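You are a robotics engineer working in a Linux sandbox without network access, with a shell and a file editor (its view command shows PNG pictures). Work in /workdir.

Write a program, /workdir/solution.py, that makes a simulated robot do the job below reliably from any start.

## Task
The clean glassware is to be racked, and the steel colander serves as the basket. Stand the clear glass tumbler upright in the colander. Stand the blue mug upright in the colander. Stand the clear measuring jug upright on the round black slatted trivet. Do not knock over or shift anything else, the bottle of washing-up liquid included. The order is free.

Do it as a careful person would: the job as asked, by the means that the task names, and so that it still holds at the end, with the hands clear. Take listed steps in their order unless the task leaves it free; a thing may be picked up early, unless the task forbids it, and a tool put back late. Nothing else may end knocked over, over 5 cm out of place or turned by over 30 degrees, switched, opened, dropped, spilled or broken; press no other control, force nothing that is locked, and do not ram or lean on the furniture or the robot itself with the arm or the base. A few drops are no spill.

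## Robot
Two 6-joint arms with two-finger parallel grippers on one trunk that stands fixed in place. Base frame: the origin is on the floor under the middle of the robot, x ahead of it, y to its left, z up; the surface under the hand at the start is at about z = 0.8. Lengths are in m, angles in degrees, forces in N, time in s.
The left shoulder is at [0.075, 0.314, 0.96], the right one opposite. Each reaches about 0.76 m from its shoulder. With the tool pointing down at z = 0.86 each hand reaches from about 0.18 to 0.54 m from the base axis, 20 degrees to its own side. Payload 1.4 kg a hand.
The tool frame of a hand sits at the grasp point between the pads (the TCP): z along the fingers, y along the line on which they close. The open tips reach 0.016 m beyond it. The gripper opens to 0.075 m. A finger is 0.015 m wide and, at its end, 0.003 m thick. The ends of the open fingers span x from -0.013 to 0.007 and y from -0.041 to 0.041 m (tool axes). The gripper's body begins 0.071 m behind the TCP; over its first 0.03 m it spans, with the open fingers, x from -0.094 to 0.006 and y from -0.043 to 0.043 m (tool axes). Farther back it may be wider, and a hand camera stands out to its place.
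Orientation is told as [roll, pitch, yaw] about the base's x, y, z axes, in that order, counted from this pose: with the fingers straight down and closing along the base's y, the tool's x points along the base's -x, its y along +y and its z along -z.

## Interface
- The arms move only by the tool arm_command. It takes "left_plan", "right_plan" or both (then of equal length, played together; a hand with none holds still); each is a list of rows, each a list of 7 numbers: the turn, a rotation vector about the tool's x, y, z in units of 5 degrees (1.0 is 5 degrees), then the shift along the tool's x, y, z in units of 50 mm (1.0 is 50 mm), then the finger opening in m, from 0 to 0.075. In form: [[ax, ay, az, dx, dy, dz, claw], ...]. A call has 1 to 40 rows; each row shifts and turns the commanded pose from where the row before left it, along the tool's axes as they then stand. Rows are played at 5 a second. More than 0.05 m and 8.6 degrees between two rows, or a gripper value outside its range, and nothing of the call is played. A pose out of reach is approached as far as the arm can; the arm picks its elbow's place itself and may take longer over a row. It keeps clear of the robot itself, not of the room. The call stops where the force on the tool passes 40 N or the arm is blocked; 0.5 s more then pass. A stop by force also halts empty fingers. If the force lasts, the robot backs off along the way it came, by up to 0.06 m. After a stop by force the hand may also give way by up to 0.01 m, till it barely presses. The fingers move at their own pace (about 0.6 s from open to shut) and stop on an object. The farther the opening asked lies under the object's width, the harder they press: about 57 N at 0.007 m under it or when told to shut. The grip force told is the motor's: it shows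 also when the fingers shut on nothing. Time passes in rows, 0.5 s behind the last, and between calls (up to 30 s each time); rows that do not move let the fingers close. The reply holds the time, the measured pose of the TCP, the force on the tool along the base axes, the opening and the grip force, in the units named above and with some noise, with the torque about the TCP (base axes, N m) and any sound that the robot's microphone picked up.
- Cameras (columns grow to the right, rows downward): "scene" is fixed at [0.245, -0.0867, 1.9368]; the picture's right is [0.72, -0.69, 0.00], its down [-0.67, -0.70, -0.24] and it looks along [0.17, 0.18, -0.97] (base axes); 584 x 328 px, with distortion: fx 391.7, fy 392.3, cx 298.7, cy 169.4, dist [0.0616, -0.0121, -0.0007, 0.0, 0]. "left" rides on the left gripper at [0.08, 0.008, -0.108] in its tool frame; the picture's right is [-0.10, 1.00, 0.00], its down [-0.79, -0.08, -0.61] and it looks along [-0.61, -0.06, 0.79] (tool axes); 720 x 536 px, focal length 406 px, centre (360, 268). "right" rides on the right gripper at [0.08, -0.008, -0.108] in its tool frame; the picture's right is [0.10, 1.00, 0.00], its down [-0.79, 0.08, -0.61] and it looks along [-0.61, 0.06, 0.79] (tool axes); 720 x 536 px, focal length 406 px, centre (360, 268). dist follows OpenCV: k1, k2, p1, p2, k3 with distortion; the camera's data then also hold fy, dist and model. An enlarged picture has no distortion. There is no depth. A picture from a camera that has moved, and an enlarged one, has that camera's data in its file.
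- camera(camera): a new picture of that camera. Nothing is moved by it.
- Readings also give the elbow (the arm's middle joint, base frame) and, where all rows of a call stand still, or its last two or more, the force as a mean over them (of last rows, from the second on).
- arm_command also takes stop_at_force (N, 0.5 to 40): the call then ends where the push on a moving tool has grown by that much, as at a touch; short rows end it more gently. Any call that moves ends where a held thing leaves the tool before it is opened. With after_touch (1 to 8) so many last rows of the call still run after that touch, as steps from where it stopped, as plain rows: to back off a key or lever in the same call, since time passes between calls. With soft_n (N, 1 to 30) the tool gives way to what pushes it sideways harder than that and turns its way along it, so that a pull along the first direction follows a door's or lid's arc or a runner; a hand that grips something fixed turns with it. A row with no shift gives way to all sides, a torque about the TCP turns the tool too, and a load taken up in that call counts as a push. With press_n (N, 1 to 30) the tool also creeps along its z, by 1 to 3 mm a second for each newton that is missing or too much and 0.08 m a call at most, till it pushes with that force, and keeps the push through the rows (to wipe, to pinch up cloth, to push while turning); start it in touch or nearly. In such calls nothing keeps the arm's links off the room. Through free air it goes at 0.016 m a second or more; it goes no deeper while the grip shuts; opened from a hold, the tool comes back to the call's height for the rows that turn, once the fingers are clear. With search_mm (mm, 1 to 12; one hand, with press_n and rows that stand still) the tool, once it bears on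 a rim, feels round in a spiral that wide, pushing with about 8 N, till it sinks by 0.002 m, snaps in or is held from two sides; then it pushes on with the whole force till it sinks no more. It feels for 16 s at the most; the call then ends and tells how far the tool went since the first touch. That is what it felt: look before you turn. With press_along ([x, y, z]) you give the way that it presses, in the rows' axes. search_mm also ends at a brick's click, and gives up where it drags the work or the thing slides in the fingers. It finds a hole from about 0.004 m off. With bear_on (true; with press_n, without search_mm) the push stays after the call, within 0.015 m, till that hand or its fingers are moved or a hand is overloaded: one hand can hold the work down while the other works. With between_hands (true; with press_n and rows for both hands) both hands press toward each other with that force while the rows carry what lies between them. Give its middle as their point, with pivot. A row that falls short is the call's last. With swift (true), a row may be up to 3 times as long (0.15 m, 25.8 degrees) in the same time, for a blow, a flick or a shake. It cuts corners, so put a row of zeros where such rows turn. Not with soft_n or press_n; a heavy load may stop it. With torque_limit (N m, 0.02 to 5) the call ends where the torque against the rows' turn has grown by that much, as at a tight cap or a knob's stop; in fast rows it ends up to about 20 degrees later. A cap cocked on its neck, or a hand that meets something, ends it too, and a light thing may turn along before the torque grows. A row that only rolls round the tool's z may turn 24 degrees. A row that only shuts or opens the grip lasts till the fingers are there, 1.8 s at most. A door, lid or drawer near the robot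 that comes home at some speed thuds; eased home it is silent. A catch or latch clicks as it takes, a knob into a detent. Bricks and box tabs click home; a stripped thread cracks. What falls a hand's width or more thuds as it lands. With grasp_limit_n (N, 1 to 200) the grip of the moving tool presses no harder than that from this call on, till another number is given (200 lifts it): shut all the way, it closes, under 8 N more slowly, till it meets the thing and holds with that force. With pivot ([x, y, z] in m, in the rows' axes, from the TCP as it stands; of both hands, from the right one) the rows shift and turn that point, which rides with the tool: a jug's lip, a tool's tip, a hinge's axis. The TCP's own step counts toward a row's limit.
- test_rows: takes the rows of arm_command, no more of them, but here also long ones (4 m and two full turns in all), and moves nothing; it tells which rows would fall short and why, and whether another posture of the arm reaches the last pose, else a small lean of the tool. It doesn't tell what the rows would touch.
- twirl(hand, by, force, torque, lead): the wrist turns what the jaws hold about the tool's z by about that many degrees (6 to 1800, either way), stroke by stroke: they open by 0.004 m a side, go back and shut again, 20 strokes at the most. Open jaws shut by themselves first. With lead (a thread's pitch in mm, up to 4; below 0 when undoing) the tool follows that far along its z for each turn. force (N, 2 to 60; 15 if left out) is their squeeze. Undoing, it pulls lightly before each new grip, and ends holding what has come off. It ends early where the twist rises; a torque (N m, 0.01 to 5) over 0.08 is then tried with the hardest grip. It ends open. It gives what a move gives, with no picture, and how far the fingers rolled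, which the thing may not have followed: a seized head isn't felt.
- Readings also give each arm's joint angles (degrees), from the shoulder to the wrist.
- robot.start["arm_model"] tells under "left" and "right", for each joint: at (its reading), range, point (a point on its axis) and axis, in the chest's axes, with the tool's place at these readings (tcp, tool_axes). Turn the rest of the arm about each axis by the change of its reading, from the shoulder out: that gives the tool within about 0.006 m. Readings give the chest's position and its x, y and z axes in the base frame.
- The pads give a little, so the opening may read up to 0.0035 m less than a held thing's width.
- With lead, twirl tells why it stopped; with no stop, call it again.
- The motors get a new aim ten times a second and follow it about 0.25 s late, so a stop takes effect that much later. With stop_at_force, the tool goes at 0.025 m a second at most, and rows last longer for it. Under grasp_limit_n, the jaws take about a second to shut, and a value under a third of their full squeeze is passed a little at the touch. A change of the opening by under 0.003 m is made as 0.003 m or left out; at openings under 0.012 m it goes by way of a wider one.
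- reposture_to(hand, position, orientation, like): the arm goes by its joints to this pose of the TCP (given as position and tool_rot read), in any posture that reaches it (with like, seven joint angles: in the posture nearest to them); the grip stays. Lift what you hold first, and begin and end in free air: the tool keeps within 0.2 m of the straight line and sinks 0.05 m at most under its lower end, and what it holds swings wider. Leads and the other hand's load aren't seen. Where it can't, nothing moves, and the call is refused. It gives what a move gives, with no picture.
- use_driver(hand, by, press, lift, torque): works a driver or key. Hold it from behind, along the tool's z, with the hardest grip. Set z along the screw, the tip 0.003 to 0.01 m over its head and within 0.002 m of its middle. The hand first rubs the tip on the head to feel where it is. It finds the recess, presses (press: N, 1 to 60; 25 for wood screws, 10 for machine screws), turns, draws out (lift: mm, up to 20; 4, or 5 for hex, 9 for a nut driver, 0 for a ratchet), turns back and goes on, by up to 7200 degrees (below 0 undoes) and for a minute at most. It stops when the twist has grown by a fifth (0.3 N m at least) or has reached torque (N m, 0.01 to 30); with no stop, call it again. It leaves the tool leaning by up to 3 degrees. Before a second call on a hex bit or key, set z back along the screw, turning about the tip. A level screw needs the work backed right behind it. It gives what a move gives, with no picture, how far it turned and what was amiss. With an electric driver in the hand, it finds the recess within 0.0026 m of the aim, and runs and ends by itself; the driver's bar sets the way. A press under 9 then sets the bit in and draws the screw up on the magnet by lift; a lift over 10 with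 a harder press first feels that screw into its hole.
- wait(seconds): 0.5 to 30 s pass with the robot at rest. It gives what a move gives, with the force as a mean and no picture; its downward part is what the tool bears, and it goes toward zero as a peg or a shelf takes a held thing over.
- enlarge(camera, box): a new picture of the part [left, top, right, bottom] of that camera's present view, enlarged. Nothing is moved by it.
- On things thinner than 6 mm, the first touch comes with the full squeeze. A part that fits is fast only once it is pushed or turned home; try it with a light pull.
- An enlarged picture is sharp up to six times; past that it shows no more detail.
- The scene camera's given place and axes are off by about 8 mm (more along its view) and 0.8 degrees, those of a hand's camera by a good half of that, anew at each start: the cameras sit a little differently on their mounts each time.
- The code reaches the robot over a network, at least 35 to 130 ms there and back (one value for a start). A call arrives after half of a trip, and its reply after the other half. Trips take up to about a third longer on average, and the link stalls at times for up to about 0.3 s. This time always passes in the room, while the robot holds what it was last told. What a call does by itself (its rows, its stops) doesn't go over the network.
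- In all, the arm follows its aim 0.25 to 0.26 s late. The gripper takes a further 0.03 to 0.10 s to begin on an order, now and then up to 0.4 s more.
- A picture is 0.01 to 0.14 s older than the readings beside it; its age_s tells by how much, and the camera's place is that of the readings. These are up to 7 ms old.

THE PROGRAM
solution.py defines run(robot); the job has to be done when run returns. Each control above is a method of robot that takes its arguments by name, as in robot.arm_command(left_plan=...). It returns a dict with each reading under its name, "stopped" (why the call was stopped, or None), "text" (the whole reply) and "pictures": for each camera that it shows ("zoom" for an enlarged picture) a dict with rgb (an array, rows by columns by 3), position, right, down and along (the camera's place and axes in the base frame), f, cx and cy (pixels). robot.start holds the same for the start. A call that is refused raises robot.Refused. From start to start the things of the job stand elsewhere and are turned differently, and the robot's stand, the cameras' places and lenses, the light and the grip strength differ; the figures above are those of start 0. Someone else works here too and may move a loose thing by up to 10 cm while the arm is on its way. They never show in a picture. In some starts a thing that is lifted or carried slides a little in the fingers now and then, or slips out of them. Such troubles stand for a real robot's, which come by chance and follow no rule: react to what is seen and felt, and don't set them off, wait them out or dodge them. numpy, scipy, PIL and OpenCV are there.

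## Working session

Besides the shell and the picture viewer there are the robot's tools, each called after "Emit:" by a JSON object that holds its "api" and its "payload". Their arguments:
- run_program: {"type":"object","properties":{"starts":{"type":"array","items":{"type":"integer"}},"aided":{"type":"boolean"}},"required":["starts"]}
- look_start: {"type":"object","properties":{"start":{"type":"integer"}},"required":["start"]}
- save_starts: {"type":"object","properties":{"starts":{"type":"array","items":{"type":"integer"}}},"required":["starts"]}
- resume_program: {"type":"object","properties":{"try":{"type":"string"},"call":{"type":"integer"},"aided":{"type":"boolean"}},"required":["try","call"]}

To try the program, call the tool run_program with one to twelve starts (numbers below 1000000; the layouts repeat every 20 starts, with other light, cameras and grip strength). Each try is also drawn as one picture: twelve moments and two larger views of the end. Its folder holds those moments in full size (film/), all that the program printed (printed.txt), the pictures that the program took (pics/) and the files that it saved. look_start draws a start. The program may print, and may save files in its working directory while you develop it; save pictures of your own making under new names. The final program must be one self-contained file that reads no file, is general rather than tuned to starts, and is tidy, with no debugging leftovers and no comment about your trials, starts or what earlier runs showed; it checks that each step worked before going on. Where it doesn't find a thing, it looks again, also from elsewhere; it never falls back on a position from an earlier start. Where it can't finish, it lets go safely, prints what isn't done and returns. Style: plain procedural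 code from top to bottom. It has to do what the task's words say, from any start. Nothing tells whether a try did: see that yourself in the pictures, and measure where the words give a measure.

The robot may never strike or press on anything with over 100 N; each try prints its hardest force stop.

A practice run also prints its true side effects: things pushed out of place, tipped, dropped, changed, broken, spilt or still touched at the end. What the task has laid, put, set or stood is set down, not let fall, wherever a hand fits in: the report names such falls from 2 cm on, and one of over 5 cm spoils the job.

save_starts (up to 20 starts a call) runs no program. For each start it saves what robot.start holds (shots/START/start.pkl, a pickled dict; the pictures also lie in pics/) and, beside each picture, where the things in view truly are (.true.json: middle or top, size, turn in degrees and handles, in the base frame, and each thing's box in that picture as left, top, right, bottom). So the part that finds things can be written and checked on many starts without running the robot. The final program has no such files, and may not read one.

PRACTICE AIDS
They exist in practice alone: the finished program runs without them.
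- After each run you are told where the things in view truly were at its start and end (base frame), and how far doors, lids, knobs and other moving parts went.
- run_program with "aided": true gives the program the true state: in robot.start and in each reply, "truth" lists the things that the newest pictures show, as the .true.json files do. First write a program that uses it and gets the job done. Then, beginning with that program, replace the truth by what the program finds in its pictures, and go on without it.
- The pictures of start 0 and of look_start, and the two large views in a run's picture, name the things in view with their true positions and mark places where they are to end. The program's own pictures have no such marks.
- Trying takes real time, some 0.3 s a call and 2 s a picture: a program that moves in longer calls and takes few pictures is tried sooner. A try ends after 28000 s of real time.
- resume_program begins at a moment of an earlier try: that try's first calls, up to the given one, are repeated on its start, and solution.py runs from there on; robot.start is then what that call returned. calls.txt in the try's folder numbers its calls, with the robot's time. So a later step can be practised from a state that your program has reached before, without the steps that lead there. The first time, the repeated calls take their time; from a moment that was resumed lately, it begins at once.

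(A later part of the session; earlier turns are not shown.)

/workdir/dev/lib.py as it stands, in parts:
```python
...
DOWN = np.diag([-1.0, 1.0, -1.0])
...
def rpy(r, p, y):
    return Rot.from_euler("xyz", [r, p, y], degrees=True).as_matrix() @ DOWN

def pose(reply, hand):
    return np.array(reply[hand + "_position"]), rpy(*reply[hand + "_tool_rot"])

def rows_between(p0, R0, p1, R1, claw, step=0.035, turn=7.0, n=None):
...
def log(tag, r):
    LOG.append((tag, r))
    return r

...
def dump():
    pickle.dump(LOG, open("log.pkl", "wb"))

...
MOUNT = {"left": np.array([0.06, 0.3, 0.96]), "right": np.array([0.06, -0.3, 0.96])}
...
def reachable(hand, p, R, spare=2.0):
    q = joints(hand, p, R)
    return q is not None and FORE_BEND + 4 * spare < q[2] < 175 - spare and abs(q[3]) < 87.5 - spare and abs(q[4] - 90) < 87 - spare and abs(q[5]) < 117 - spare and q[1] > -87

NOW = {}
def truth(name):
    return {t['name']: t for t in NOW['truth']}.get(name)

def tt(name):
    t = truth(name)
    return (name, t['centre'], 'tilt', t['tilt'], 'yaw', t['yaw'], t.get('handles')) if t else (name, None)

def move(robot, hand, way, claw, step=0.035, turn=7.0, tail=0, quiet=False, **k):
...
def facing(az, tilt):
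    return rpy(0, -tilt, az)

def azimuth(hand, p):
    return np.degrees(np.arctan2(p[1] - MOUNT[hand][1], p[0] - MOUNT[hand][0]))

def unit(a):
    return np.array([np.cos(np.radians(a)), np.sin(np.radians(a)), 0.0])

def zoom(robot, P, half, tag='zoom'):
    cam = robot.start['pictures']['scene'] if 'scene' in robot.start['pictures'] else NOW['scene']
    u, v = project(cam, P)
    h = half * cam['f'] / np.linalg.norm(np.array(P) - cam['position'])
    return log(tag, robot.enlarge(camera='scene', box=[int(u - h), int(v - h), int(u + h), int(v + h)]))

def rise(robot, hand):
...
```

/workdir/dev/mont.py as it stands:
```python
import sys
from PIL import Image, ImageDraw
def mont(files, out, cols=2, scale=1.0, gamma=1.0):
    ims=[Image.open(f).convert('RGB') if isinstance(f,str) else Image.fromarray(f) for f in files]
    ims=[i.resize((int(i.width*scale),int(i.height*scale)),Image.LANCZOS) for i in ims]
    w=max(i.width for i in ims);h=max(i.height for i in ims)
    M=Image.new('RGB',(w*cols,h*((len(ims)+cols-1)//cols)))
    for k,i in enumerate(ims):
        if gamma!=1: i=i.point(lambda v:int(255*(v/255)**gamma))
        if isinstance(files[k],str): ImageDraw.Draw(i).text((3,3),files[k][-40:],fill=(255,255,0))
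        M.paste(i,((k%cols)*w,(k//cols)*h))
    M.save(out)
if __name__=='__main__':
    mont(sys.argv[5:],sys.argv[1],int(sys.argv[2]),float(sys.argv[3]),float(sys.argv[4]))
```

```bash
cd /workdir; cat > dev/e4.py <<'EOF'

Z = np.array([0, 0, 1.0])

def run(robot):
    try:
        go(robot)
    finally:
        dump()

def axis(name):
    t = truth(name)
    return np.array(t['centre']) - (0.019 * unit(t['yaw']) if name == 'mug' else 0)

def flat(p):
    return np.array([p[0], p[1], 0.0])

def state():
    c = flat(truth('colander')['centre'])
    return ' | '.join(f"{n} {np.round(axis(n) - c, 3)} r={np.linalg.norm(flat(axis(n)) - c):.3f} tilt {truth(n)['tilt']} yaw {truth(n)['yaw']}" for n in ('mug', 'tumbler')) + f" col {truth('colander')['centre']} {truth('colander')['tilt']}"

def pick(robot, name, side, depth=0.022):
    h = 'left'
    top = truth(name)['foot_top_z'][1]
    for z in (1.0, top + 0.04, top + 0.025):
        a = flat(axis(name))
        az = azimuth(h, a)
        g = a + side * 0.037 * unit(az + 90)
        R = facing(az, 30)
        move(robot, h, [(g + z * Z, R)], 0.04)
    log('L', robot.camera(camera='left'))
    move(robot, h, [(g + (top - depth) * Z, R)], 0.04, step=0.015)
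    move(robot, h, [], 0.0, tail=1)
    print(state())
    r = move(robot, h, [(g + 1.06 * Z, R)], 0.0, step=0.015)
    print(state())
    assert not r['stopped']

def put(robot, name, goal, R, step=0.03):
    h = 'left'
    p, _ = pose(NOW, h)
    r = move(robot, h, [(p + goal - axis(name), R)], 0.0, step=step, quiet=True)
    print(r['left_position'], r['left_force'], r['left_width'], state())

def go(robot):
    NOW.update(log('start', robot.start))
    h = 'left'
    rise(robot, h)
    pick(robot, 'mug', 1)
    c = flat(truth('colander')['centre'])
    az = azimuth(h, c)
    R = facing(az, 30)
    n = unit(az + 90)
    move(robot, h, [(c + 0.02 * n + 1.06 * Z, R)], 0.0)
    c = flat(truth('colander')['centre'])
    put(robot, 'mug', c - 0.02 * n + 0.96 * Z, R)
    log('L', robot.camera(camera='left'))
    put(robot, 'mug', c - 0.026 * n + 0.89 * Z, R)
    for z in (0.88, 0.874, 0.868, 0.868):
        put(robot, 'mug', c - 0.028 * n + z * Z, R)
    move(robot, h, [], 0.025, tail=1)
    print(state())
    p, _ = pose(NOW, h)
    move(robot, h, [(p + 0.1 * Z, R)], 0.025)
    print(state())
    pick(robot, 'tumbler', 1)
    c = flat(truth('colander')['centre'])
    move(robot, h, [(c + 0.095 * n + 1.06 * Z, R)], 0.0)
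    m = flat(axis('mug'))
    put(robot, 'tumbler', m + 0.083 * n + 0.985 * Z, R)
    log('L', robot.camera(camera='left'))
    put(robot, 'tumbler', m + 0.083 * n + 0.94 * Z, R)
    log('L', robot.camera(camera='left'))
    for z in (0.915, 0.905, 0.899, 0.894):
        put(robot, 'tumbler', m + 0.077 * n + z * Z, R)
    log('L', robot.camera(camera='left'))
    zoom(robot, c + 0.88 * Z, 0.14)
    move(robot, h, [], 0.025, tail=1)
    print(state())
    p, _ = pose(NOW, h)
    move(robot, h, [(p + 0.1 * Z, R)], 0.025, step=0.02)
    print(state())
    move(robot, h, [([0.35, 0.35, 1.05], facing(0, 20))], 0.025)
    print(state())
    zoom(robot, c + 0.88 * Z, 0.14)
    NOW.update(robot.wait(seconds=5))
    print(state())
EOF
cat dev/lib.py dev/e4.py > solution.py
```

```text
(no output)
```

Emit:
{"api": "run_program", "payload": {"starts": [0], "aided": true}}

```text
start 0: the program ran to its end; ended at 52 s after 41 calls; force stops 0; side effects: none; picture: runs/006_start0/film.png
truly, at the start (base frame, m): tumbler middle [0.553, 0.335, 0.846], turned 161.0 degrees; colander middle [0.443, 0.043, 0.862], turned 173.0 degrees; mug middle [0.391, 0.348, 0.847], turned -1.0 degrees; measuring jug middle [0.437, -0.254, 0.872], turned 60.0 degrees; trivet middle [0.72, -0.08, 0.809], turned -90.0 degrees; washing-up liquid middle [0.868, 0.07, 0.912], turned 49.0 degrees; cup of peas middle [0.63, -0.24, 0.838], turned -90.0 degrees; cup of sweetcorn middle [0.755, -0.285, 0.838], turned -90.0 degrees; top counter unit drawer middle [0.56, 0.605, 0.684], slid to 0.0 (shut 0.0, open 0.475); right burner knob middle [0.639, 0.432, 0.851], turned to 0.0 degrees (shut 0.0, open 160.0); second counter unit drawer middle [0.56, 0.605, 0.562], slid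 to 0.0 (shut 0.0, open 0.475)
truly, at the end (base frame, m): tumbler middle [0.473, 0.084, 0.896], turned 118.0 degrees; colander middle [0.443, 0.043, 0.862], turned 173.0 degrees; mug middle [0.444, 0.011, 0.869], turned -36.0 degrees; measuring jug middle [0.437, -0.254, 0.872], turned 60.0 degrees; trivet middle [0.72, -0.08, 0.809], turned -90.0 degrees; washing-up liquid middle [0.868, 0.07, 0.912], turned 49.0 degrees; cup of peas middle [0.63, -0.24, 0.838], turned -90.0 degrees; cup of sweetcorn middle [0.755, -0.285, 0.838], turned -90.0 degrees; right burner knob middle [0.639, 0.432, 0.851], turned to 0.0 degrees (shut 0.0, open 160.0)
truly, parts that move: top counter unit drawer slides from 0 (shut) to 475 (open) mm: 0 at the start, 0 to 0 on the way, 0 at the end; right burner knob turns from 0 (shut) to 160 (open) degrees: 0 at the start, 0 to 0 on the way, 0 at the end; second counter unit drawer slides from 0 (shut) to 475 (open) mm: 0 at the start, 0 to 0 on the way, 0 at the end
78.1, 88.2, -4.2] None
mug [-0.011 -0.022  0.869] r=0.024 tilt 0 yaw -41.0 | tumbler [0.102 0.294 1.009] r=0.311 tilt 5 yaw 161.0 col [0.443, 0.043, 0.862] 0
[0.4959 0.1219 1.06  ] t 34.9 [0.4951, 0.1251, 1.0605] [0.8, -29.7, -33.9] F [-4.4, 1.1, -6.5] M [0.04, -0.07, 0.0] w 0.0061 57.8 [21.0, 32.4, 0.0, 46.0, 72.4, 84.5, -11.2] None
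[0.4987, 0.1172, 1.0034] [8.2, -2.7, 2.1] 0.0061 mug [-0.011 -0.022  0.869] r=0.024 tilt 0 yaw -41.0 | tumbler [0.036 0.052 0.974] r=0.063 tilt 3 yaw 123.0 col [0.443, 0.043, 0.862] 0
[0.4991, 0.1119, 0.9707] [6.0, -2.1, 0.5] 0.0061 mug [-0.011 -0.022  0.869] r=0.024 tilt 0 yaw -41.0 | tumbler [0.036 0.046 0.942] r=0.058 tilt 2 yaw 123.0 col [0.443, 0.043, 0.862] 0
[0.4935, 0.107, 0.9454] [9.1, -2.2, -1.8] 0.0061 mug [-0.011 -0.022  0.869] r=0.024 tilt 0 yaw -41.0 | tumbler [0.031 0.042 0.916] r=0.052 tilt 2 yaw 123.0 col [0.443, 0.043, 0.862] 0
[0.4948, 0.1061, 0.9389] [3.8, -1.1, -1.2] 0.0061 mug [-0.011 -0.022  0.869] r=0.024 tilt 0 yaw -41.0 | tumbler [0.033 0.041 0.91 ] r=0.053 tilt 1 yaw 123.0 col [0.443, 0.043, 0.862] 0
[0.4938, 0.107, 0.9331] [1.7, -1.3, -0.1] 0.0061 mug [-0.012 -0.022  0.869] r=0.025 tilt 0 yaw -40.0 | tumbler [0.032 0.041 0.905] r=0.052 tilt 1 yaw 123.0 col [0.443, 0.043, 0.862] 0
[0.4941, 0.1073, 0.927] [4.1, -1.3, 2.6] 0.0061 mug [-0.012 -0.022  0.87 ] r=0.025 tilt 0 yaw -40.0 | tumbler [0.032 0.041 0.899] r=0.052 tilt 1 yaw 123.0 col [0.443, 0.043, 0.862] 0
[0.4941 0.1073 0.927 ] t 41.8 [0.4956, 0.1058, 0.9273] [0.0, -31.1, -34.0] F [0.8, 0.4, -0.3] M [0.11, 0.05, 0.03] w 0.0252 0.1 [22.9, 27.7, 0.0, 84.7, 37.1, 84.3, -9.6] None
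mug [-0.014 -0.021  0.869] r=0.025 tilt 0 yaw -36.0 | tumbler [0.03  0.041 0.896] r=0.051 tilt 4 yaw 118.0 col [0.443, 0.043, 0.862] 0
[0.4956 0.1058 1.0273] t 43.6 [0.4963, 0.1061, 1.0298] [-0.1, -31.4, -34.0] F [-6.4, 3.6, -3.5] M [0.02, -0.11, 0.02] w 0.0252 0.1 [22.8, 29.1, 0.0, 59.1, 60.9, 84.0, -9.7] None
mug [-0.014 -0.021  0.869] r=0.025 tilt 0 yaw -36.0 | tumbler [0.03  0.041 0.896] r=0.051 tilt 4 yaw 118.0 col [0.443, 0.043, 0.862] 0
[0.35 0.35 1.05] t 46.0 [0.3532, 0.348, 1.0509] [-0.2, -19.4, 0.0] F [3.4, -0.4, 2.3] M [0.0, -0.06, 0.03] w 0.0252 0.1 [-9.8, -0.7, 0.0, 88.8, 72.8, 86.5, -9.3] None
mug [-0.014 -0.021  0.869] r=0.025 tilt 0 yaw -36.0 | tumbler [0.03  0.041 0.896] r=0.051 tilt 4 yaw 118.0 col [0.443, 0.043, 0.862] 0
mug [-0.014 -0.021  0.869] r=0.025 tilt 0 yaw -36.0 | tumbler [0.03  0.041 0.896] r=0.051 tilt 4 yaw 118.0 col [0.443, 0.043, 0.862] 0
```

```bash
cd /workdir; D=$(ls -d runs/* | tail -1); sed -e "s/ M \[[^]]*\]//; s/ \[[^]]*\] None$//" $D/printed.txt | cut -c1-220 | head -40; python3 dev/mont.py /tmp/a.png 3 0.8 0.8 $(ls $D/pics/*.png | tail -n +4)
```

```text
[0.2961 0.5629 1.032 ] t 2.2 [0.2979, 0.563, 1.0288] [4.6, -4.4, -0.9] F [6.4, 4.5, 3.6] w 0.0751 0.0
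[0.3663 0.3849 1.    ] t 4.0 [0.3641, 0.3858, 1.0037] [0.1, -29.8, 8.9] F [3.8, 2.3, 2.4] w 0.04 0.0
[0.3663 0.3849 0.935 ] t 5.0 [0.3678, 0.387, 0.9383] [0.6, -31.1, 8.6] F [0.9, 1.2, 2.9] w 0.04 0.0
[0.3663 0.3849 0.92  ] t 5.8 [0.3657, 0.3855, 0.9194] [0.2, -29.8, 8.8] F [-1.0, 1.7, 2.5] w 0.04 0.0
[0.3663 0.3849 0.873 ] t 7.3 [0.3679, 0.3838, 0.8728] [0.0, -29.9, 8.8] F [0.8, 0.7, 3.1] w 0.04 0.0
[0.3679 0.3838 0.8728] t 8.3 [0.3672, 0.3849, 0.8724] [0.4, -29.9, 8.7] F [0.1, 0.4, 1.1] w 0.0084 56.5
mug [-0.07   0.303  0.85 ] r=0.311 tilt 4 yaw 1.0 | tumbler [0.11  0.292 0.846] r=0.312 tilt 0 yaw 161.0 col [0.443, 0.043, 0.862] 0
[0.3663 0.3849 1.06  ] t 11.5 [0.3613, 0.3845, 1.0469] [-0.2, -27.7, 8.9] F [-3.5, -1.9, -5.1] w 0.0084 57.3
mug [-0.077  0.301  1.024] r=0.310 tilt 5 yaw 1.0 | tumbler [0.11  0.292 0.846] r=0.312 tilt 0 yaw 161.0 col [0.443, 0.043, 0.862] 0
[0.4541 0.0596 1.06  ] t 14.1 [0.4541, 0.0634, 1.0631] [1.7, -29.7, -34.5] F [-8.0, 6.0, -9.7] w 0.0075 56.8
[0.4507, 0.0503, 0.9799] [7.3, -4.2, -0.8] 0.0075 mug [-0.01  -0.015  0.951] r=0.018 tilt 3 yaw -39.0 | tumbler [0.11  0.292 0.846] r=0.312 tilt 0 yaw 161.0 col [0.443, 0.043, 0.862] 0
[0.448, 0.043, 0.9252] [4.9, -2.4, -0.5] 0.0075 mug [-0.012 -0.022  0.897] r=0.025 tilt 4 yaw -39.0 | tumbler [0.11  0.292 0.846] r=0.312 tilt 0 yaw 161.0 col [0.443, 0.043, 0.862] 0
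[0.4434, 0.0411, 0.9117] [1.3, 0.1, -0.5] 0.0075 mug [-0.016 -0.024  0.884] r=0.029 tilt 4 yaw -39.0 | tumbler [0.11  0.292 0.846] r=0.312 tilt 0 yaw 161.0 col [0.443, 0.043, 0.862] 0
[0.4432, 0.041, 0.9035] [1.5, 0.7, -0.7] 0.0075 mug [-0.016 -0.024  0.876] r=0.029 tilt 4 yaw -39.0 | tumbler [0.11  0.292 0.846] r=0.312 tilt 0 yaw 161.0 col [0.443, 0.043, 0.862] 0
[0.4451, 0.0426, 0.9004] [-0.2, 0.2, 0.6] 0.0075 mug [-0.014 -0.023  0.873] r=0.027 tilt 4 yaw -38.0 | tumbler [0.11  0.292 0.846] r=0.312 tilt 0 yaw 161.0 col [0.443, 0.043, 0.862] 0
[0.4457, 0.0433, 0.8991] [-5.3, 3.6, 1.7] 0.0075 mug [-0.014 -0.022  0.872] r=0.026 tilt 4 yaw -38.0 | tumbler [0.11  0.292 0.846] r=0.312 tilt 0 yaw 161.0 col [0.443, 0.043, 0.862] 0
[0.4457 0.0433 0.8991] t 21.0 [0.4479, 0.0383, 0.901] [-0.3, -31.6, -33.8] F [-0.4, 1.5, 0.9] w 0.0244 0.1
mug [-0.011 -0.022  0.869] r=0.024 tilt 0 yaw -41.0 | tumbler [0.11  0.292 0.846] r=0.312 tilt 0 yaw 161.0 col [0.443, 0.043, 0.862] 0
[0.4479 0.0383 1.001 ] t 22.2 [0.4491, 0.0383, 0.9937] [-0.9, -30.0, -33.6] F [-5.3, 3.5, -2.5] w 0.0244 0.1
mug [-0.011 -0.022  0.869] r=0.024 tilt 0 yaw -41.0 | tumbler [0.11  0.292 0.846] r=0.312 tilt 0 yaw 161.0 col [0.443, 0.043, 0.862] 0
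[0.5504 0.3719 1.    ] t 24.8 [0.5489, 0.3682, 1.0065] [-0.1, -30.6, 4.0] F [-2.6, 0.1, -1.5] w 0.0394 0.0
[0.5504 0.3719 0.932 ] t 26.0 [0.5497, 0.3709, 0.931] [-0.2, -29.3, 4.2] F [2.8, -0.3, 1.3] w 0.0394 0.2
[0.5504 0.3719 0.917 ] t 26.8 [0.5516, 0.3744, 0.9191] [-0.1, -30.2, 4.4] F [1.5, -0.4, 1.8] w 0.0394 0.1
[0.5504 0.3719 0.87  ] t 28.3 [0.5505, 0.3738, 0.873] [0.0, -30.7, 4.2] F [0.9, -0.6, 2.7] w 0.0394 0.0
[0.5505 0.3738 0.873 ] t 29.5 [0.5506, 0.3726, 0.8731] [0.1, -30.7, 4.1] F [-1.0, -0.1, 1.9] w 0.0061 56.7
mug [-0.011 -0.022  0.869] r=0.024 tilt 0 yaw -41.0 | tumbler [0.11  0.294 0.847] r=0.314 tilt 2 yaw 161.0 col [0.443, 0.043, 0.862] 0
[0.5504 0.3719 1.06  ] t 32.7 [0.5486, 0.3722, 1.0434] [0.4, -27.9, 3.9] F [-10.2, -2.0, -8.9] w 0.0061 56.7
mug [-0.011 -0.022  0.869] r=0.024 tilt 0 yaw -41.0 | tumbler [0.102 0.294 1.009] r=0.311 tilt 5 yaw 161.0 col [0.443, 0.043, 0.862] 0
[0.4959 0.1219 1.06  ] t 34.9 [0.4951, 0.1251, 1.0605] [0.8, -29.7, -33.9] F [-4.4, 1.1, -6.5] w 0.0061 57.8
[0.4987, 0.1172, 1.0034] [8.2, -2.7, 2.1] 0.0061 mug [-0.011 -0.022  0.869] r=0.024 tilt 0 yaw -41.0 | tumbler [0.036 0.052 0.974] r=0.063 tilt 3 yaw 123.0 col [0.443, 0.043, 0.862] 0
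[0.4991, 0.1119, 0.9707] [6.0, -2.1, 0.5] 0.0061 mug [-0.011 -0.022  0.869] r=0.024 tilt 0 yaw -41.0 | tumbler [0.036 0.046 0.942] r=0.058 tilt 2 yaw 123.0 col [0.443, 0.043, 0.862] 0
[0.4935, 0.107, 0.9454] [9.1, -2.2, -1.8] 0.0061 mug [-0.011 -0.022  0.869] r=0.024 tilt 0 yaw -41.0 | tumbler [0.031 0.042 0.916] r=0.052 tilt 2 yaw 123.0 col [0.443, 0.043, 0.862] 0
[0.4948, 0.1061, 0.9389] [3.8, -1.1, -1.2] 0.0061 mug [-0.011 -0.022  0.869] r=0.024 tilt 0 yaw -41.0 | tumbler [0.033 0.041 0.91 ] r=0.053 tilt 1 yaw 123.0 col [0.443, 0.043, 0.862] 0
[0.4938, 0.107, 0.9331] [1.7, -1.3, -0.1] 0.0061 mug [-0.012 -0.022  0.869] r=0.025 tilt 0 yaw -40.0 | tumbler [0.032 0.041 0.905] r=0.052 tilt 1 yaw 123.0 col [0.443, 0.043, 0.862] 0
[0.4941, 0.1073, 0.927] [4.1, -1.3, 2.6] 0.0061 mug [-0.012 -0.022  0.87 ] r=0.025 tilt 0 yaw -40.0 | tumbler [0.032 0.041 0.899] r=0.052 tilt 1 yaw 123.0 col [0.443, 0.043, 0.862] 0
[0.4941 0.1073 0.927 ] t 41.8 [0.4956, 0.1058, 0.9273] [0.0, -31.1, -34.0] F [0.8, 0.4, -0.3] w 0.0252 0.1
mug [-0.014 -0.021  0.869] r=0.025 tilt 0 yaw -36.0 | tumbler [0.03  0.041 0.896] r=0.051 tilt 4 yaw 118.0 col [0.443, 0.043, 0.862] 0
[0.4956 0.1058 1.0273] t 43.6 [0.4963, 0.1061, 1.0298] [-0.1, -31.4, -34.0] F [-6.4, 3.6, -3.5] w 0.0252 0.1
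mug [-0.014 -0.021  0.869] r=0.025 tilt 0 yaw -36.0 | tumbler [0.03  0.041 0.896] r=0.051 tilt 4 yaw 118.0 col [0.443, 0.043, 0.862] 0
[0.35 0.35 1.05] t 46.0 [0.3532, 0.348, 1.0509] [-0.2, -19.4, 0.0] F [3.4, -0.4, 2.3] w 0.0252 0.1
```

View /tmp/a.png

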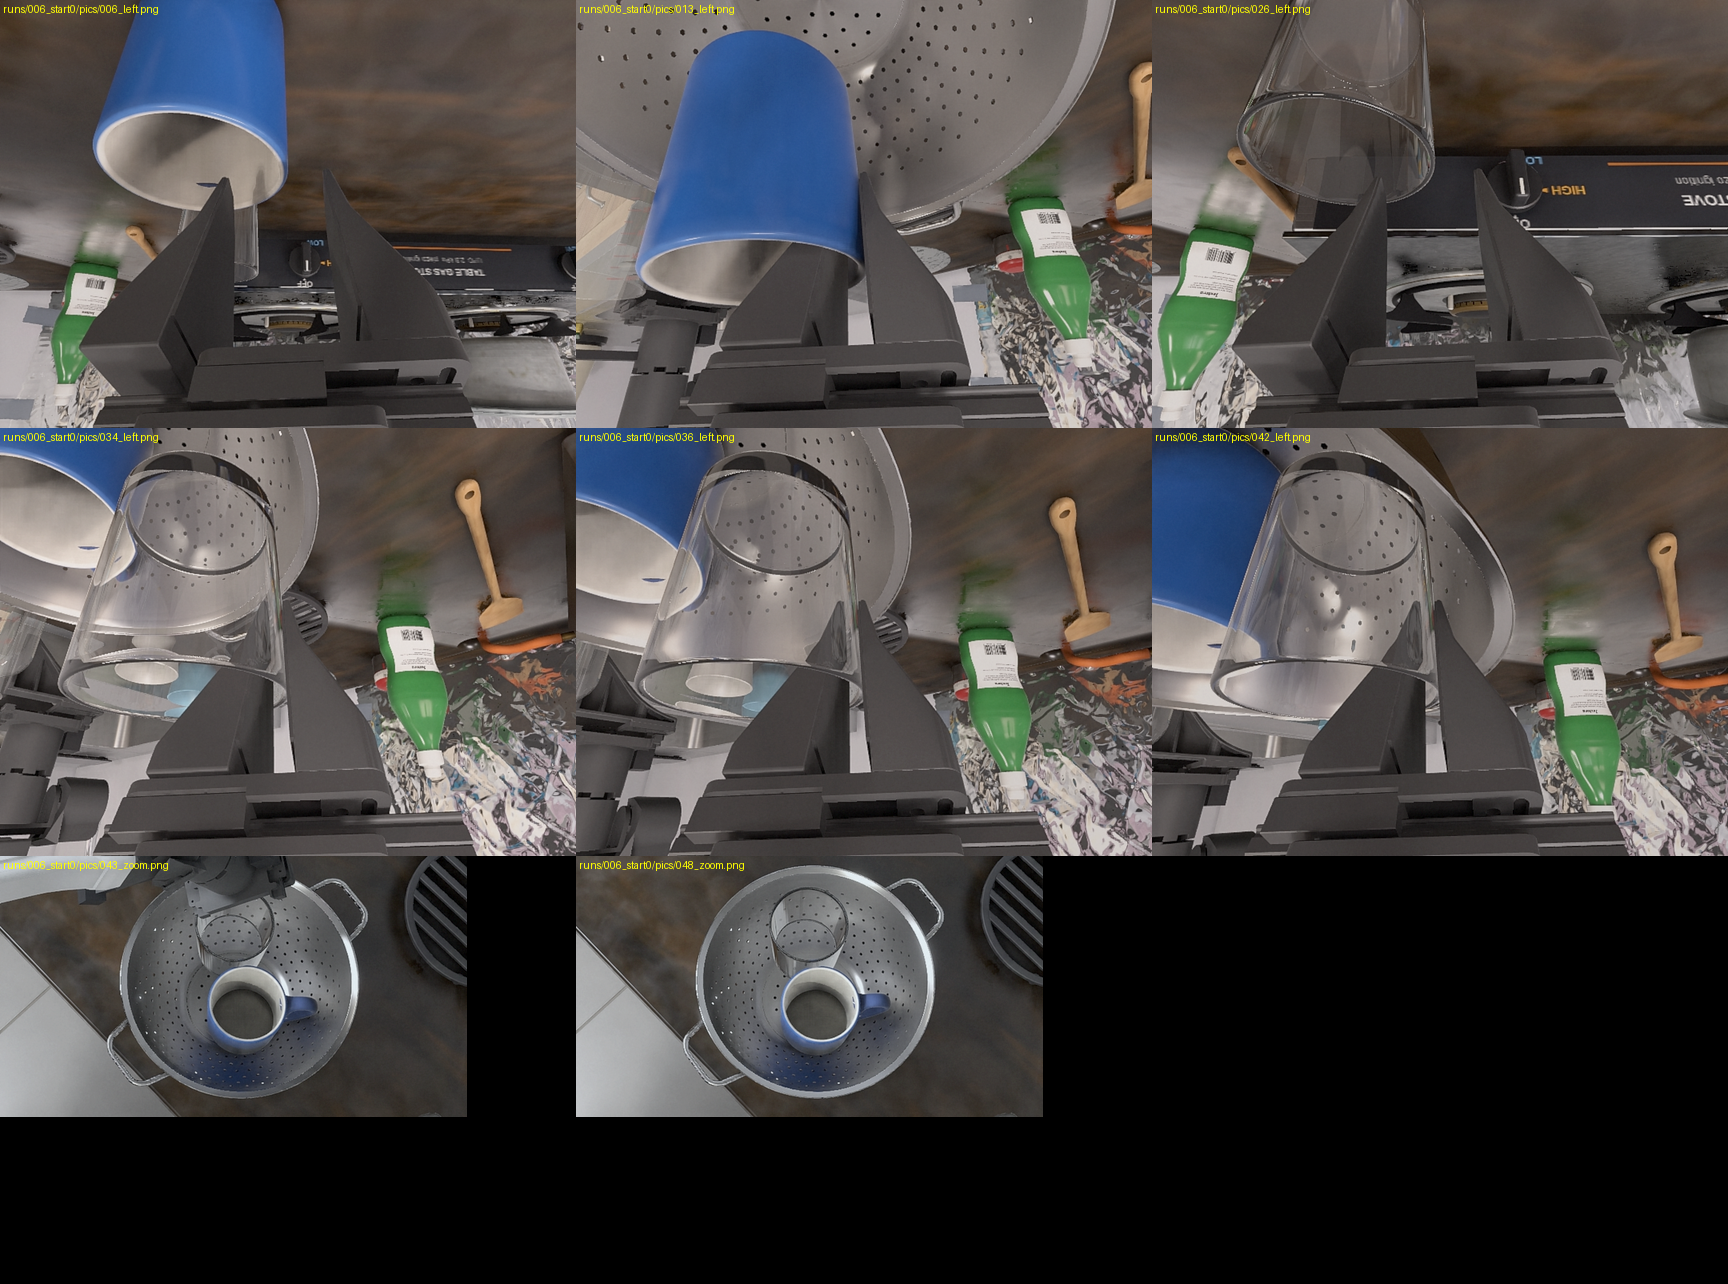

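```bash
cd /workdir; cat > dev/e5.py <<'EOF'

Z = np.array([0, 0, 1.0])
J = 'measuring jug'

def run(robot):
    try:
        go(robot)
    finally:
        dump()

def flat(p):
    return np.array([p[0], p[1], 0.0])

def go(robot):
    NOW.update(log('start', robot.start))
    h = 'right'
    rise(robot, h)
    t = truth(J)
    zoom(robot, t['centre'], 0.11)
    g = flat(t['handles'][0])
    az = t['yaw'] - 180
    move(robot, h, [(g + 0.10 * unit(az - 90) + 1.02 * Z, facing(az + 40, 30)), (g + 0.10 * unit(az - 90) + 0.9 * Z, facing(az + 80, 45))], 0.075)
    log('R', robot.camera(camera='right'))
    R = facing(az, 48)
    move(robot, h, [(g + 0.10 * unit(az - 90) + 1.02 * Z, facing(az + 40, 30)), (g + 1.03 * Z, facing(az, 10))], 0.075)
    log('R', robot.camera(camera='right'))
    for back, z in ((0.05, 0.96), (0.035, 0.935)):
        g = flat(truth(J)['handles'][0])
        move(robot, h, [(g - back * unit(az) + z * Z, R)], 0.06)
    log('R', robot.camera(camera='right'))
    move(robot, h, [(g + 0.003 * unit(az) + 0.905 * Z, R)], 0.06, step=0.015)
    move(robot, h, [(g + 0.003 * unit(az) + 0.905 * Z, R)], 0.06, step=0.015)
    print(tt(J))
    move(robot, h, [], 0.0, tail=1)
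    print(tt(J))
    log('R', robot.camera(camera='right'))
    z0 = NOW['right_position'][2]
    r = move(robot, h, [(g + (z0 + 0.11) * Z, R)], 0.0, step=0.015)
    print(tt(J))
    assert not r['stopped']
    c = flat(truth('trivet')['centre'])
    az = azimuth(h, c)
    R = facing(az, 48)
    g = c - 0.104 * unit(az)
    r = move(robot, h, [(g + (z0 + 0.11) * Z, R)], 0.0, step=0.025)
    print(tt(J))
    log('R', robot.camera(camera='right'))
    for dz in (0.05, 0.03, 0.02, 0.012, 0.012):
        r = move(robot, h, [(g + (z0 + dz) * Z, R)], 0.0, step=0.02)
        print(tt(J))
        if dz == 0.05:
            log('R', robot.camera(camera='right'))
            zoom(robot, c + 0.88 * Z, 0.15)
    move(robot, h, [], 0.06, tail=1)
    print(tt(J))
    p, _ = pose(NOW, h)
    move(robot, h, [(p - 0.06 * R[:, 2], R), (p - 0.06 * R[:, 2] + 0.06 * Z, R)], 0.06)
    print(tt(J))
EOF
cat dev/lib.py dev/e5.py > solution.py
```

```text
(no output)
```

Emit:
{"api": "run_program", "payload": {"starts": [15], "aided": true}}

```text
start 15: the program ran to its end; ended at 29 s after 25 calls; force stops 0; side effects: none; picture: runs/007_start15/film.png
truly, at the start (base frame, m): tumbler middle [0.545, 0.269, 0.846], turned -93.0 degrees; colander middle [0.5, 0.05, 0.862], turned -90.0 degrees; mug middle [0.38, 0.318, 0.847], turned -71.0 degrees; measuring jug middle [0.476, -0.245, 0.872], turned 178.0 degrees; trivet middle [0.72, -0.08, 0.809], turned -90.0 degrees; washing-up liquid middle [0.783, 0.085, 0.912], turned -69.0 degrees; top counter unit drawer middle [0.56, 0.605, 0.684], slid to 0.0 (shut 0.0, open 0.475); cup of peas middle [0.63, -0.24, 0.838], turned -90.0 degrees; right burner knob middle [0.639, 0.432, 0.851], turned to 0.0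 degrees (shut 0.0, open 160.0); left burner knob middle [0.639, 0.8, 0.851], turned to 0.0 degrees (shut 0.0, open 160.0); second counter unit drawer middle [0.56, 0.605, 0.562], slid to 0.0 (shut 0.0, open 0.475)
truly, at the end (base frame, m): tumbler middle [0.545, 0.269, 0.846], turned -93.0 degrees; colander middle [0.49, 0.048, 0.862], turned -100.0 degrees; mug middle [0.38, 0.318, 0.847], turned -71.0 degrees; measuring jug middle [0.704, -0.087, 0.89], turned -163.0 degrees; trivet middle [0.72, -0.08, 0.809], turned -90.0 degrees; washing-up liquid middle [0.783, 0.085, 0.912], turned -69.0 degrees; cup of peas middle [0.64, -0.239, 0.838], turned -103.0 degrees; cup of sweetcorn middle [0.755, -0.285, 0.838], turned -90.0 degrees; top counter unit drawer middle [0.56, 0.605, 0.684], slid to 0.0 (shut 0.0, open 0.475); right burner knob middle [0.639, 0.432, 0.851], turned to 0.0 degrees (shut 0.0, open 160.0); left burner knob middle [0.639, 0.8, 0.851], turned to 0.0 degrees (shut 0.0, open 160.0); second counter unit drawer middle [0.56, 0.605, 0.562], slid to 0.0 (shut 0.0, open 0.475)
truly, parts that move: top counter unit drawer slides from 0 (shut) to 475 (open) mm: 0 at the start, 0 to 0 on the way, 0 at the end; right burner knob turns from 0 (shut) to 160 (open) degrees: 0 at the start, 0 to 0 on the way, 0 at the end; left burner knob turns from 0 (shut) to 160 (open) degrees: 0 at the start, 0 to 0 on the way, 0 at the end; second counter unit drawer slides from 0 (shut) to 475 (open) mm: 0 at the start, 0 to 0 on the way, 0 at the end; dial turns from 0 (shut) to 355 (open) degrees: 0 at the start, 0 to 0 on the way, 0 at the end
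1, 'yaw', 178.0, [[0.396, -0.245, 0.88]])
[ 0.396 -0.243  1.015] t 18.1 [0.3907, -0.2434, 1.0028] [-0.9, -45.0, -1.4] F [-0.6, -1.4, -4.7] M [0.01, 0.04, 0.06] w 0.0217 52.1 [14.0, -15.7, 0.0, 121.6, 30.3, 101.7, 11.0] None
('measuring jug', [0.454, -0.249, 0.935], 'tilt', 7, 'yaw', 177.0, [[0.375, -0.245, 0.952]])
[ 0.6213 -0.1129  1.015 ] t 20.9 [0.6208, -0.1148, 1.0333] [-0.4, -48.8, 18.1] F [-13.4, -4.5, -7.3] M [0.0, 0.02, -0.07] w 0.0217 51.9 [18.5, 41.8, 0.0, 46.4, 43.1, 90.7, 0.3] None
('measuring jug', [0.686, -0.097, 0.969], 'tilt', 4, 'yaw', -163.0, [[0.61, -0.12, 0.982]])
[ 0.6213 -0.1129  0.955 ] t 22.4 [0.6334, -0.11, 0.9563] [-0.2, -49.7, 18.7] F [6.1, 2.8, -1.6] M [-0.01, 0.05, -0.09] w 0.0217 52.6 [18.3, 42.2, 0.0, 63.9, 24.2, 89.9, -0.2] None
('measuring jug', [0.698, -0.09, 0.893], 'tilt', 2, 'yaw', -163.0, [[0.622, -0.114, 0.904]])
[ 0.6213 -0.1129  0.935 ] t 23.6 [0.6275, -0.1112, 0.9517] [-0.2, -50.7, 18.9] F [7.0, 1.7, 2.0] M [-0.06, -0.13, -0.08] w 0.0217 52.1 [18.4, 39.8, 0.0, 69.8, 19.8, 89.8, -0.3] None
('measuring jug', [0.694, -0.091, 0.891], 'tilt', 1, 'yaw', -162.0, [[0.618, -0.115, 0.899]])
[ 0.6213 -0.1129  0.925 ] t 24.6 [0.6285, -0.1109, 0.9486] [-0.4, -51.4, 19.0] F [8.1, 2.2, 5.1] M [-0.1, 0.06, 0.02] w 0.0217 52.6 [18.4, 39.6, 0.0, 71.2, 17.8, 90.0, -0.3] None
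('measuring jug', [0.697, -0.09, 0.891], 'tilt', 1, 'yaw', -162.0, [[0.62, -0.115, 0.897]])
[ 0.6213 -0.1129  0.917 ] t 25.7 [0.6313, -0.1077, 0.9455] [-0.2, -52.7, 18.8] F [3.4, 0.5, 10.5] M [-0.09, 0.17, 0.04] w 0.0217 52.2 [18.6, 39.7, 0.0, 72.5, 15.1, 90.1, -0.1] None
('measuring jug', [0.701, -0.089, 0.892], 'tilt', 2, 'yaw', -163.0, [[0.625, -0.113, 0.896]])
[ 0.6213 -0.1129  0.917 ] t 26.7 [0.6302, -0.1094, 0.9439] [0.1, -53.2, 18.4] F [-0.4, 0.6, 12.7] M [-0.11, 0.05, 0.0] w 0.0217 51.8 [18.5, 39.1, 0.0, 74.2, 13.6, 90.0, 0.1] None
('measuring jug', [0.701, -0.089, 0.892], 'tilt', 3, 'yaw', -163.0, [[0.624, -0.113, 0.895]])
[ 0.6302 -0.1094  0.9439] t 27.7 [0.5901, -0.1227, 0.8612] [0.4, -38.2, 18.1] F [1.3, 0.9, 0.2] M [-0.01, -0.05, 0.0] w 0.0598 0.1 [18.5, 44.1, 0.0, 76.4, 21.4, 89.9, 0.3] None
('measuring jug', [0.704, -0.087, 0.89], 'tilt', 0, 'yaw', -163.0, [[0.627, -0.11, 0.898]])
[ 0.5478 -0.1368  0.9613] t 29.1 [0.5437, -0.1386, 0.9491] [0.3, -46.5, 18.1] F [-0.9, -0.4, -4.3] M [0.04, -0.09, 0.02] w 0.0598 0.0 [18.4, 22.3, 0.0, 94.7, 16.4, 90.0, 0.2] None
('measuring jug', [0.704, -0.087, 0.89], 'tilt', 0, 'yaw', -163.0, [[0.627, -0.11, 0.898]])
```

```bash
cd /workdir; D=$(ls -d runs/* | tail -1); sed -e "s/ M \[[^]]*\]//; s/ \[[^]]*\] None$//" $D/printed.txt | cut -c1-220 | head -14; python3 dev/mont.py /tmp/a.png 3 0.8 0.8 $(ls $D/pics/*.png | tail -n +4)
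```

```text
[ 0.2994 -0.2439  1.0344] t 2.1 [0.2951, -0.2445, 1.0318] [0.8, -2.1, -0.1] F [-0.1, -0.3, -3.3] w 0.075 0.0
[ 0.3925 -0.3429  0.9   ] t 5.8 [0.397, -0.342, 0.9045] [-1.5, -45.0, 79.3] F [-3.3, 3.1, -0.1] w 0.075 0.1
[ 0.396 -0.243  1.03 ] t 9.3 [0.3967, -0.2461, 1.0287] [0.7, -10.3, -2.1] F [-6.8, -1.0, -3.9] w 0.075 0.1
[ 0.346  -0.2413  0.96  ] t 11.4 [0.3466, -0.24, 0.9629] [0.0, -47.2, -2.2] F [2.2, 0.2, -0.8] w 0.0601 0.1
[ 0.361  -0.2418  0.935 ] t 12.3 [0.3617, -0.239, 0.9386] [0.0, -48.7, -2.2] F [2.4, 1.2, 3.2] w 0.0601 0.0
[ 0.399  -0.2431  0.905 ] t 13.9 [0.3941, -0.2457, 0.8974] [-0.5, -47.2, -1.4] F [-3.1, -0.2, 0.4] w 0.0601 0.1
[ 0.399  -0.2431  0.905 ] t 14.7 [0.4013, -0.2428, 0.9052] [0.0, -48.3, -1.7] F [-3.3, -1.3, -2.9] w 0.0601 0.0
('measuring jug', [0.476, -0.245, 0.872], 'tilt', 0, 'yaw', 178.0, [[0.396, -0.243, 0.88]])
[ 0.4013 -0.2428  0.9052] t 15.7 [0.4014, -0.2431, 0.905] [-0.2, -48.3, -1.7] F [-1.3, -0.9, -0.1] w 0.0214 51.7
('measuring jug', [0.476, -0.247, 0.873], 'tilt', 1, 'yaw', 178.0, [[0.396, -0.245, 0.88]])
[ 0.396 -0.243  1.015] t 18.1 [0.3907, -0.2434, 1.0028] [-0.9, -45.0, -1.4] F [-0.6, -1.4, -4.7] w 0.0217 52.1
('measuring jug', [0.454, -0.249, 0.935], 'tilt', 7, 'yaw', 177.0, [[0.375, -0.245, 0.952]])
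[ 0.6213 -0.1129  1.015 ] t 20.9 [0.6208, -0.1148, 1.0333] [-0.4, -48.8, 18.1] F [-13.4, -4.5, -7.3] w 0.0217 51.9
('measuring jug', [0.686, -0.097, 0.969], 'tilt', 4, 'yaw', -163.0, [[0.61, -0.12, 0.982]])
```

View /tmp/a.png

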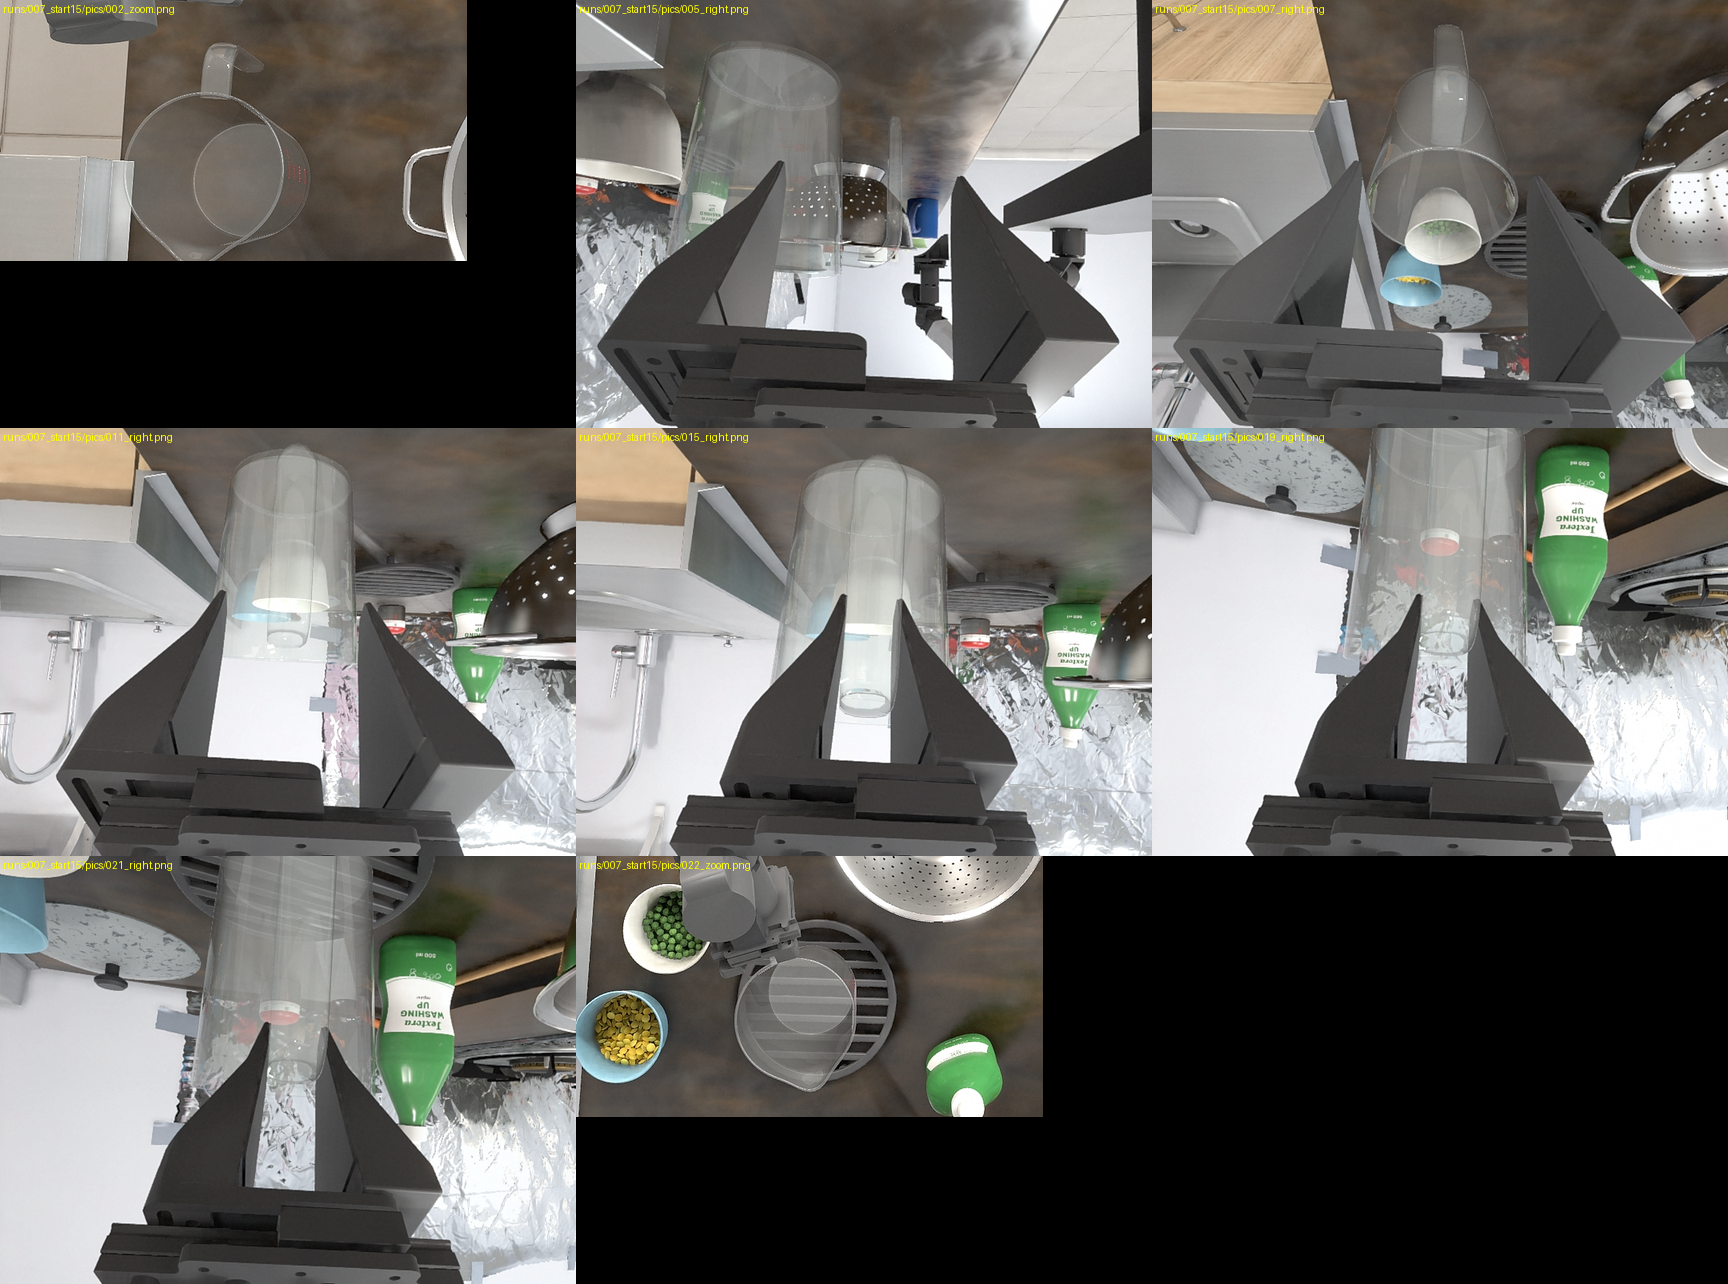

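```bash
cd /workdir; cat > dev/e6.py <<'EOF'

Z = np.array([0, 0, 1.0])
J = 'measuring jug'
AIM = {}

def run(robot):
    try:
        go(robot)
    finally:
        dump()

def flat(p):
    return np.array([p[0], p[1], 0.0])

def axis(name):
    t = truth(name)
    return flat(np.array(t['centre']) - {'mug': 0.019, J: 0.024}.get(name, 0) * unit(t['yaw']))

def leaned(hand, p, R):
    for lean in range(0, 60):
        R1 = Rot.from_rotvec(-np.radians(lean) * unit(azimuth(hand, p) + 90)).as_matrix() @ R
        if reachable(hand, p, R1):
            return R1
    raise ValueError((hand, p))

def angles(hand, p, R):
    e = Rot.from_matrix(R @ DOWN).as_euler('xyz', degrees=True)
    az = azimuth(hand, p)
    e[2] = az + (e[2] - az + 180) % 360 - 180
    return e

def plan(hand, way, claw):
    p, R = AIM[hand]
    rows = []
    for p1, R1 in way:
        p0, e0, e1 = p, angles(hand, p, R), angles(hand, p1, R1)
        n = int(max(np.linalg.norm(p1 - p0) / 0.045, np.linalg.norm(e1 - e0) / 8)) + 1
        for s in np.arange(1, n + 1) / n:
            q = p0 + s * (p1 - p0)
            Q = leaned(hand, q, rpy(*(e0 + s * (e1 - e0))))
            rows += rows_between(p, R, q, Q, claw, 0.049, 8.5)
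            p, R = q, Q
    AIM[hand] = p, R
    return rows + [[0, 0, 0, 0, 0, 0, claw]]

def both(robot, L, R, claw=0.075):
    a, b = plan('left', L, claw), plan('right', R, claw)
    n = max(len(a), len(b))
    a += [a[-1]] * (n - len(a)); b += [b[-1]] * (n - len(b))
    for i in range(0, n, 40):
        r = log('mv', robot.arm_command(left_plan=a[i:i + 40], right_plan=b[i:i + 40]))
        NOW.update(r)
        extra = {a: b for a, b in r.items() if not a.startswith(('left_', 'right_', 'chest')) and a not in ('text', 'truth', 'pictures', 'time_s', 'stopped') and 'allow' not in a}
        if extra: print('    ', extra)
    r['aim'] = dict(AIM)

def go(robot):
    NOW.update(log('start', robot.start))
    rng = np.random.default_rng()
    for h in MOUNT:
        AIM[h] = pose(NOW, h)
    W = {h: [(flat(AIM[h][0]) + 1.02 * Z, AIM[h][1]), (MOUNT[h] + 0.27 * unit(s * 70) + 0.08 * Z, facing(s * 70, 15))] for h, s in (('left', 1), ('right', -1))}
    both(robot, W['left'], W['right'])
    r = log('scene', robot.camera(camera='scene'))
    NOW['truth'] = r['truth']
    for i in range(3):
        for j in range(3):
            log('tile', robot.enlarge(camera='scene', box=[i * 192, j * 108, i * 192 + 200, j * 108 + 112]))
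    for name, half in (('mug', 0.11), ('tumbler', 0.11), (J, 0.14)):
        zoom(robot, axis(name) + 0.87 * Z, half, 'zoom ' + name)
    def pics(a, b):
        if a: log(a, robot.camera(camera='left'))
        if b: log(b, robot.camera(camera='right'))
    def survey(h, name, back):
        a = axis(name); az = azimuth(h, a)
        r = max(0.2, np.linalg.norm(flat(a - MOUNT[h])) - back)
        return [(flat(MOUNT[h]) + r * unit(az) + 1.06 * Z, facing(az, 12))]
    def hover(h, name, rad, up, tilt, yaw):
        a = axis(name); az = azimuth(h, a) + rng.uniform(-yaw, yaw)
        return [(a + rng.choice([-1, 1]) * rad * unit(az + 90) + flat(rng.normal(0, 0.008, 2)) + (truth(name)['foot_top_z'][1] + up) * Z, facing(az, tilt))]
    both(robot, survey('left', 'tumbler', 0.12), survey('right', J, 0.05))
    pics('survey left', 'survey right')
    both(robot, hover('left', 'tumbler', 0.037, 0.06, 30, 40), hover('right', J, 0.058, 0.06, 20, 70), 0.05)
    pics('hover tumbler', 'hover jug')
    c = axis('trivet'); az = azimuth('right', c)
    both(robot, hover('left', 'mug', 0.037, 0.06, 30, 40), [(c - 0.2 * unit(az) + 1.02 * Z, facing(az, 30))], 0.05)
    pics('hover mug', 'hover trivet')
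    c = axis('colander'); az = azimuth('left', c)
    a = axis(J); az2 = azimuth('right', a)
    both(robot, [(AIM['left'][0] + 0.05 * Z, AIM['left'][1]), (c - 0.08 * unit(az) + 1.05 * Z, facing(az, 15))], [(a - 0.13 * unit(az2) + 1.0 * Z, facing(az2, 40))])
    pics('hover colander', 'approach jug')
EOF
cat dev/lib.py dev/e6.py > solution.py
```

```text
(no output)
```

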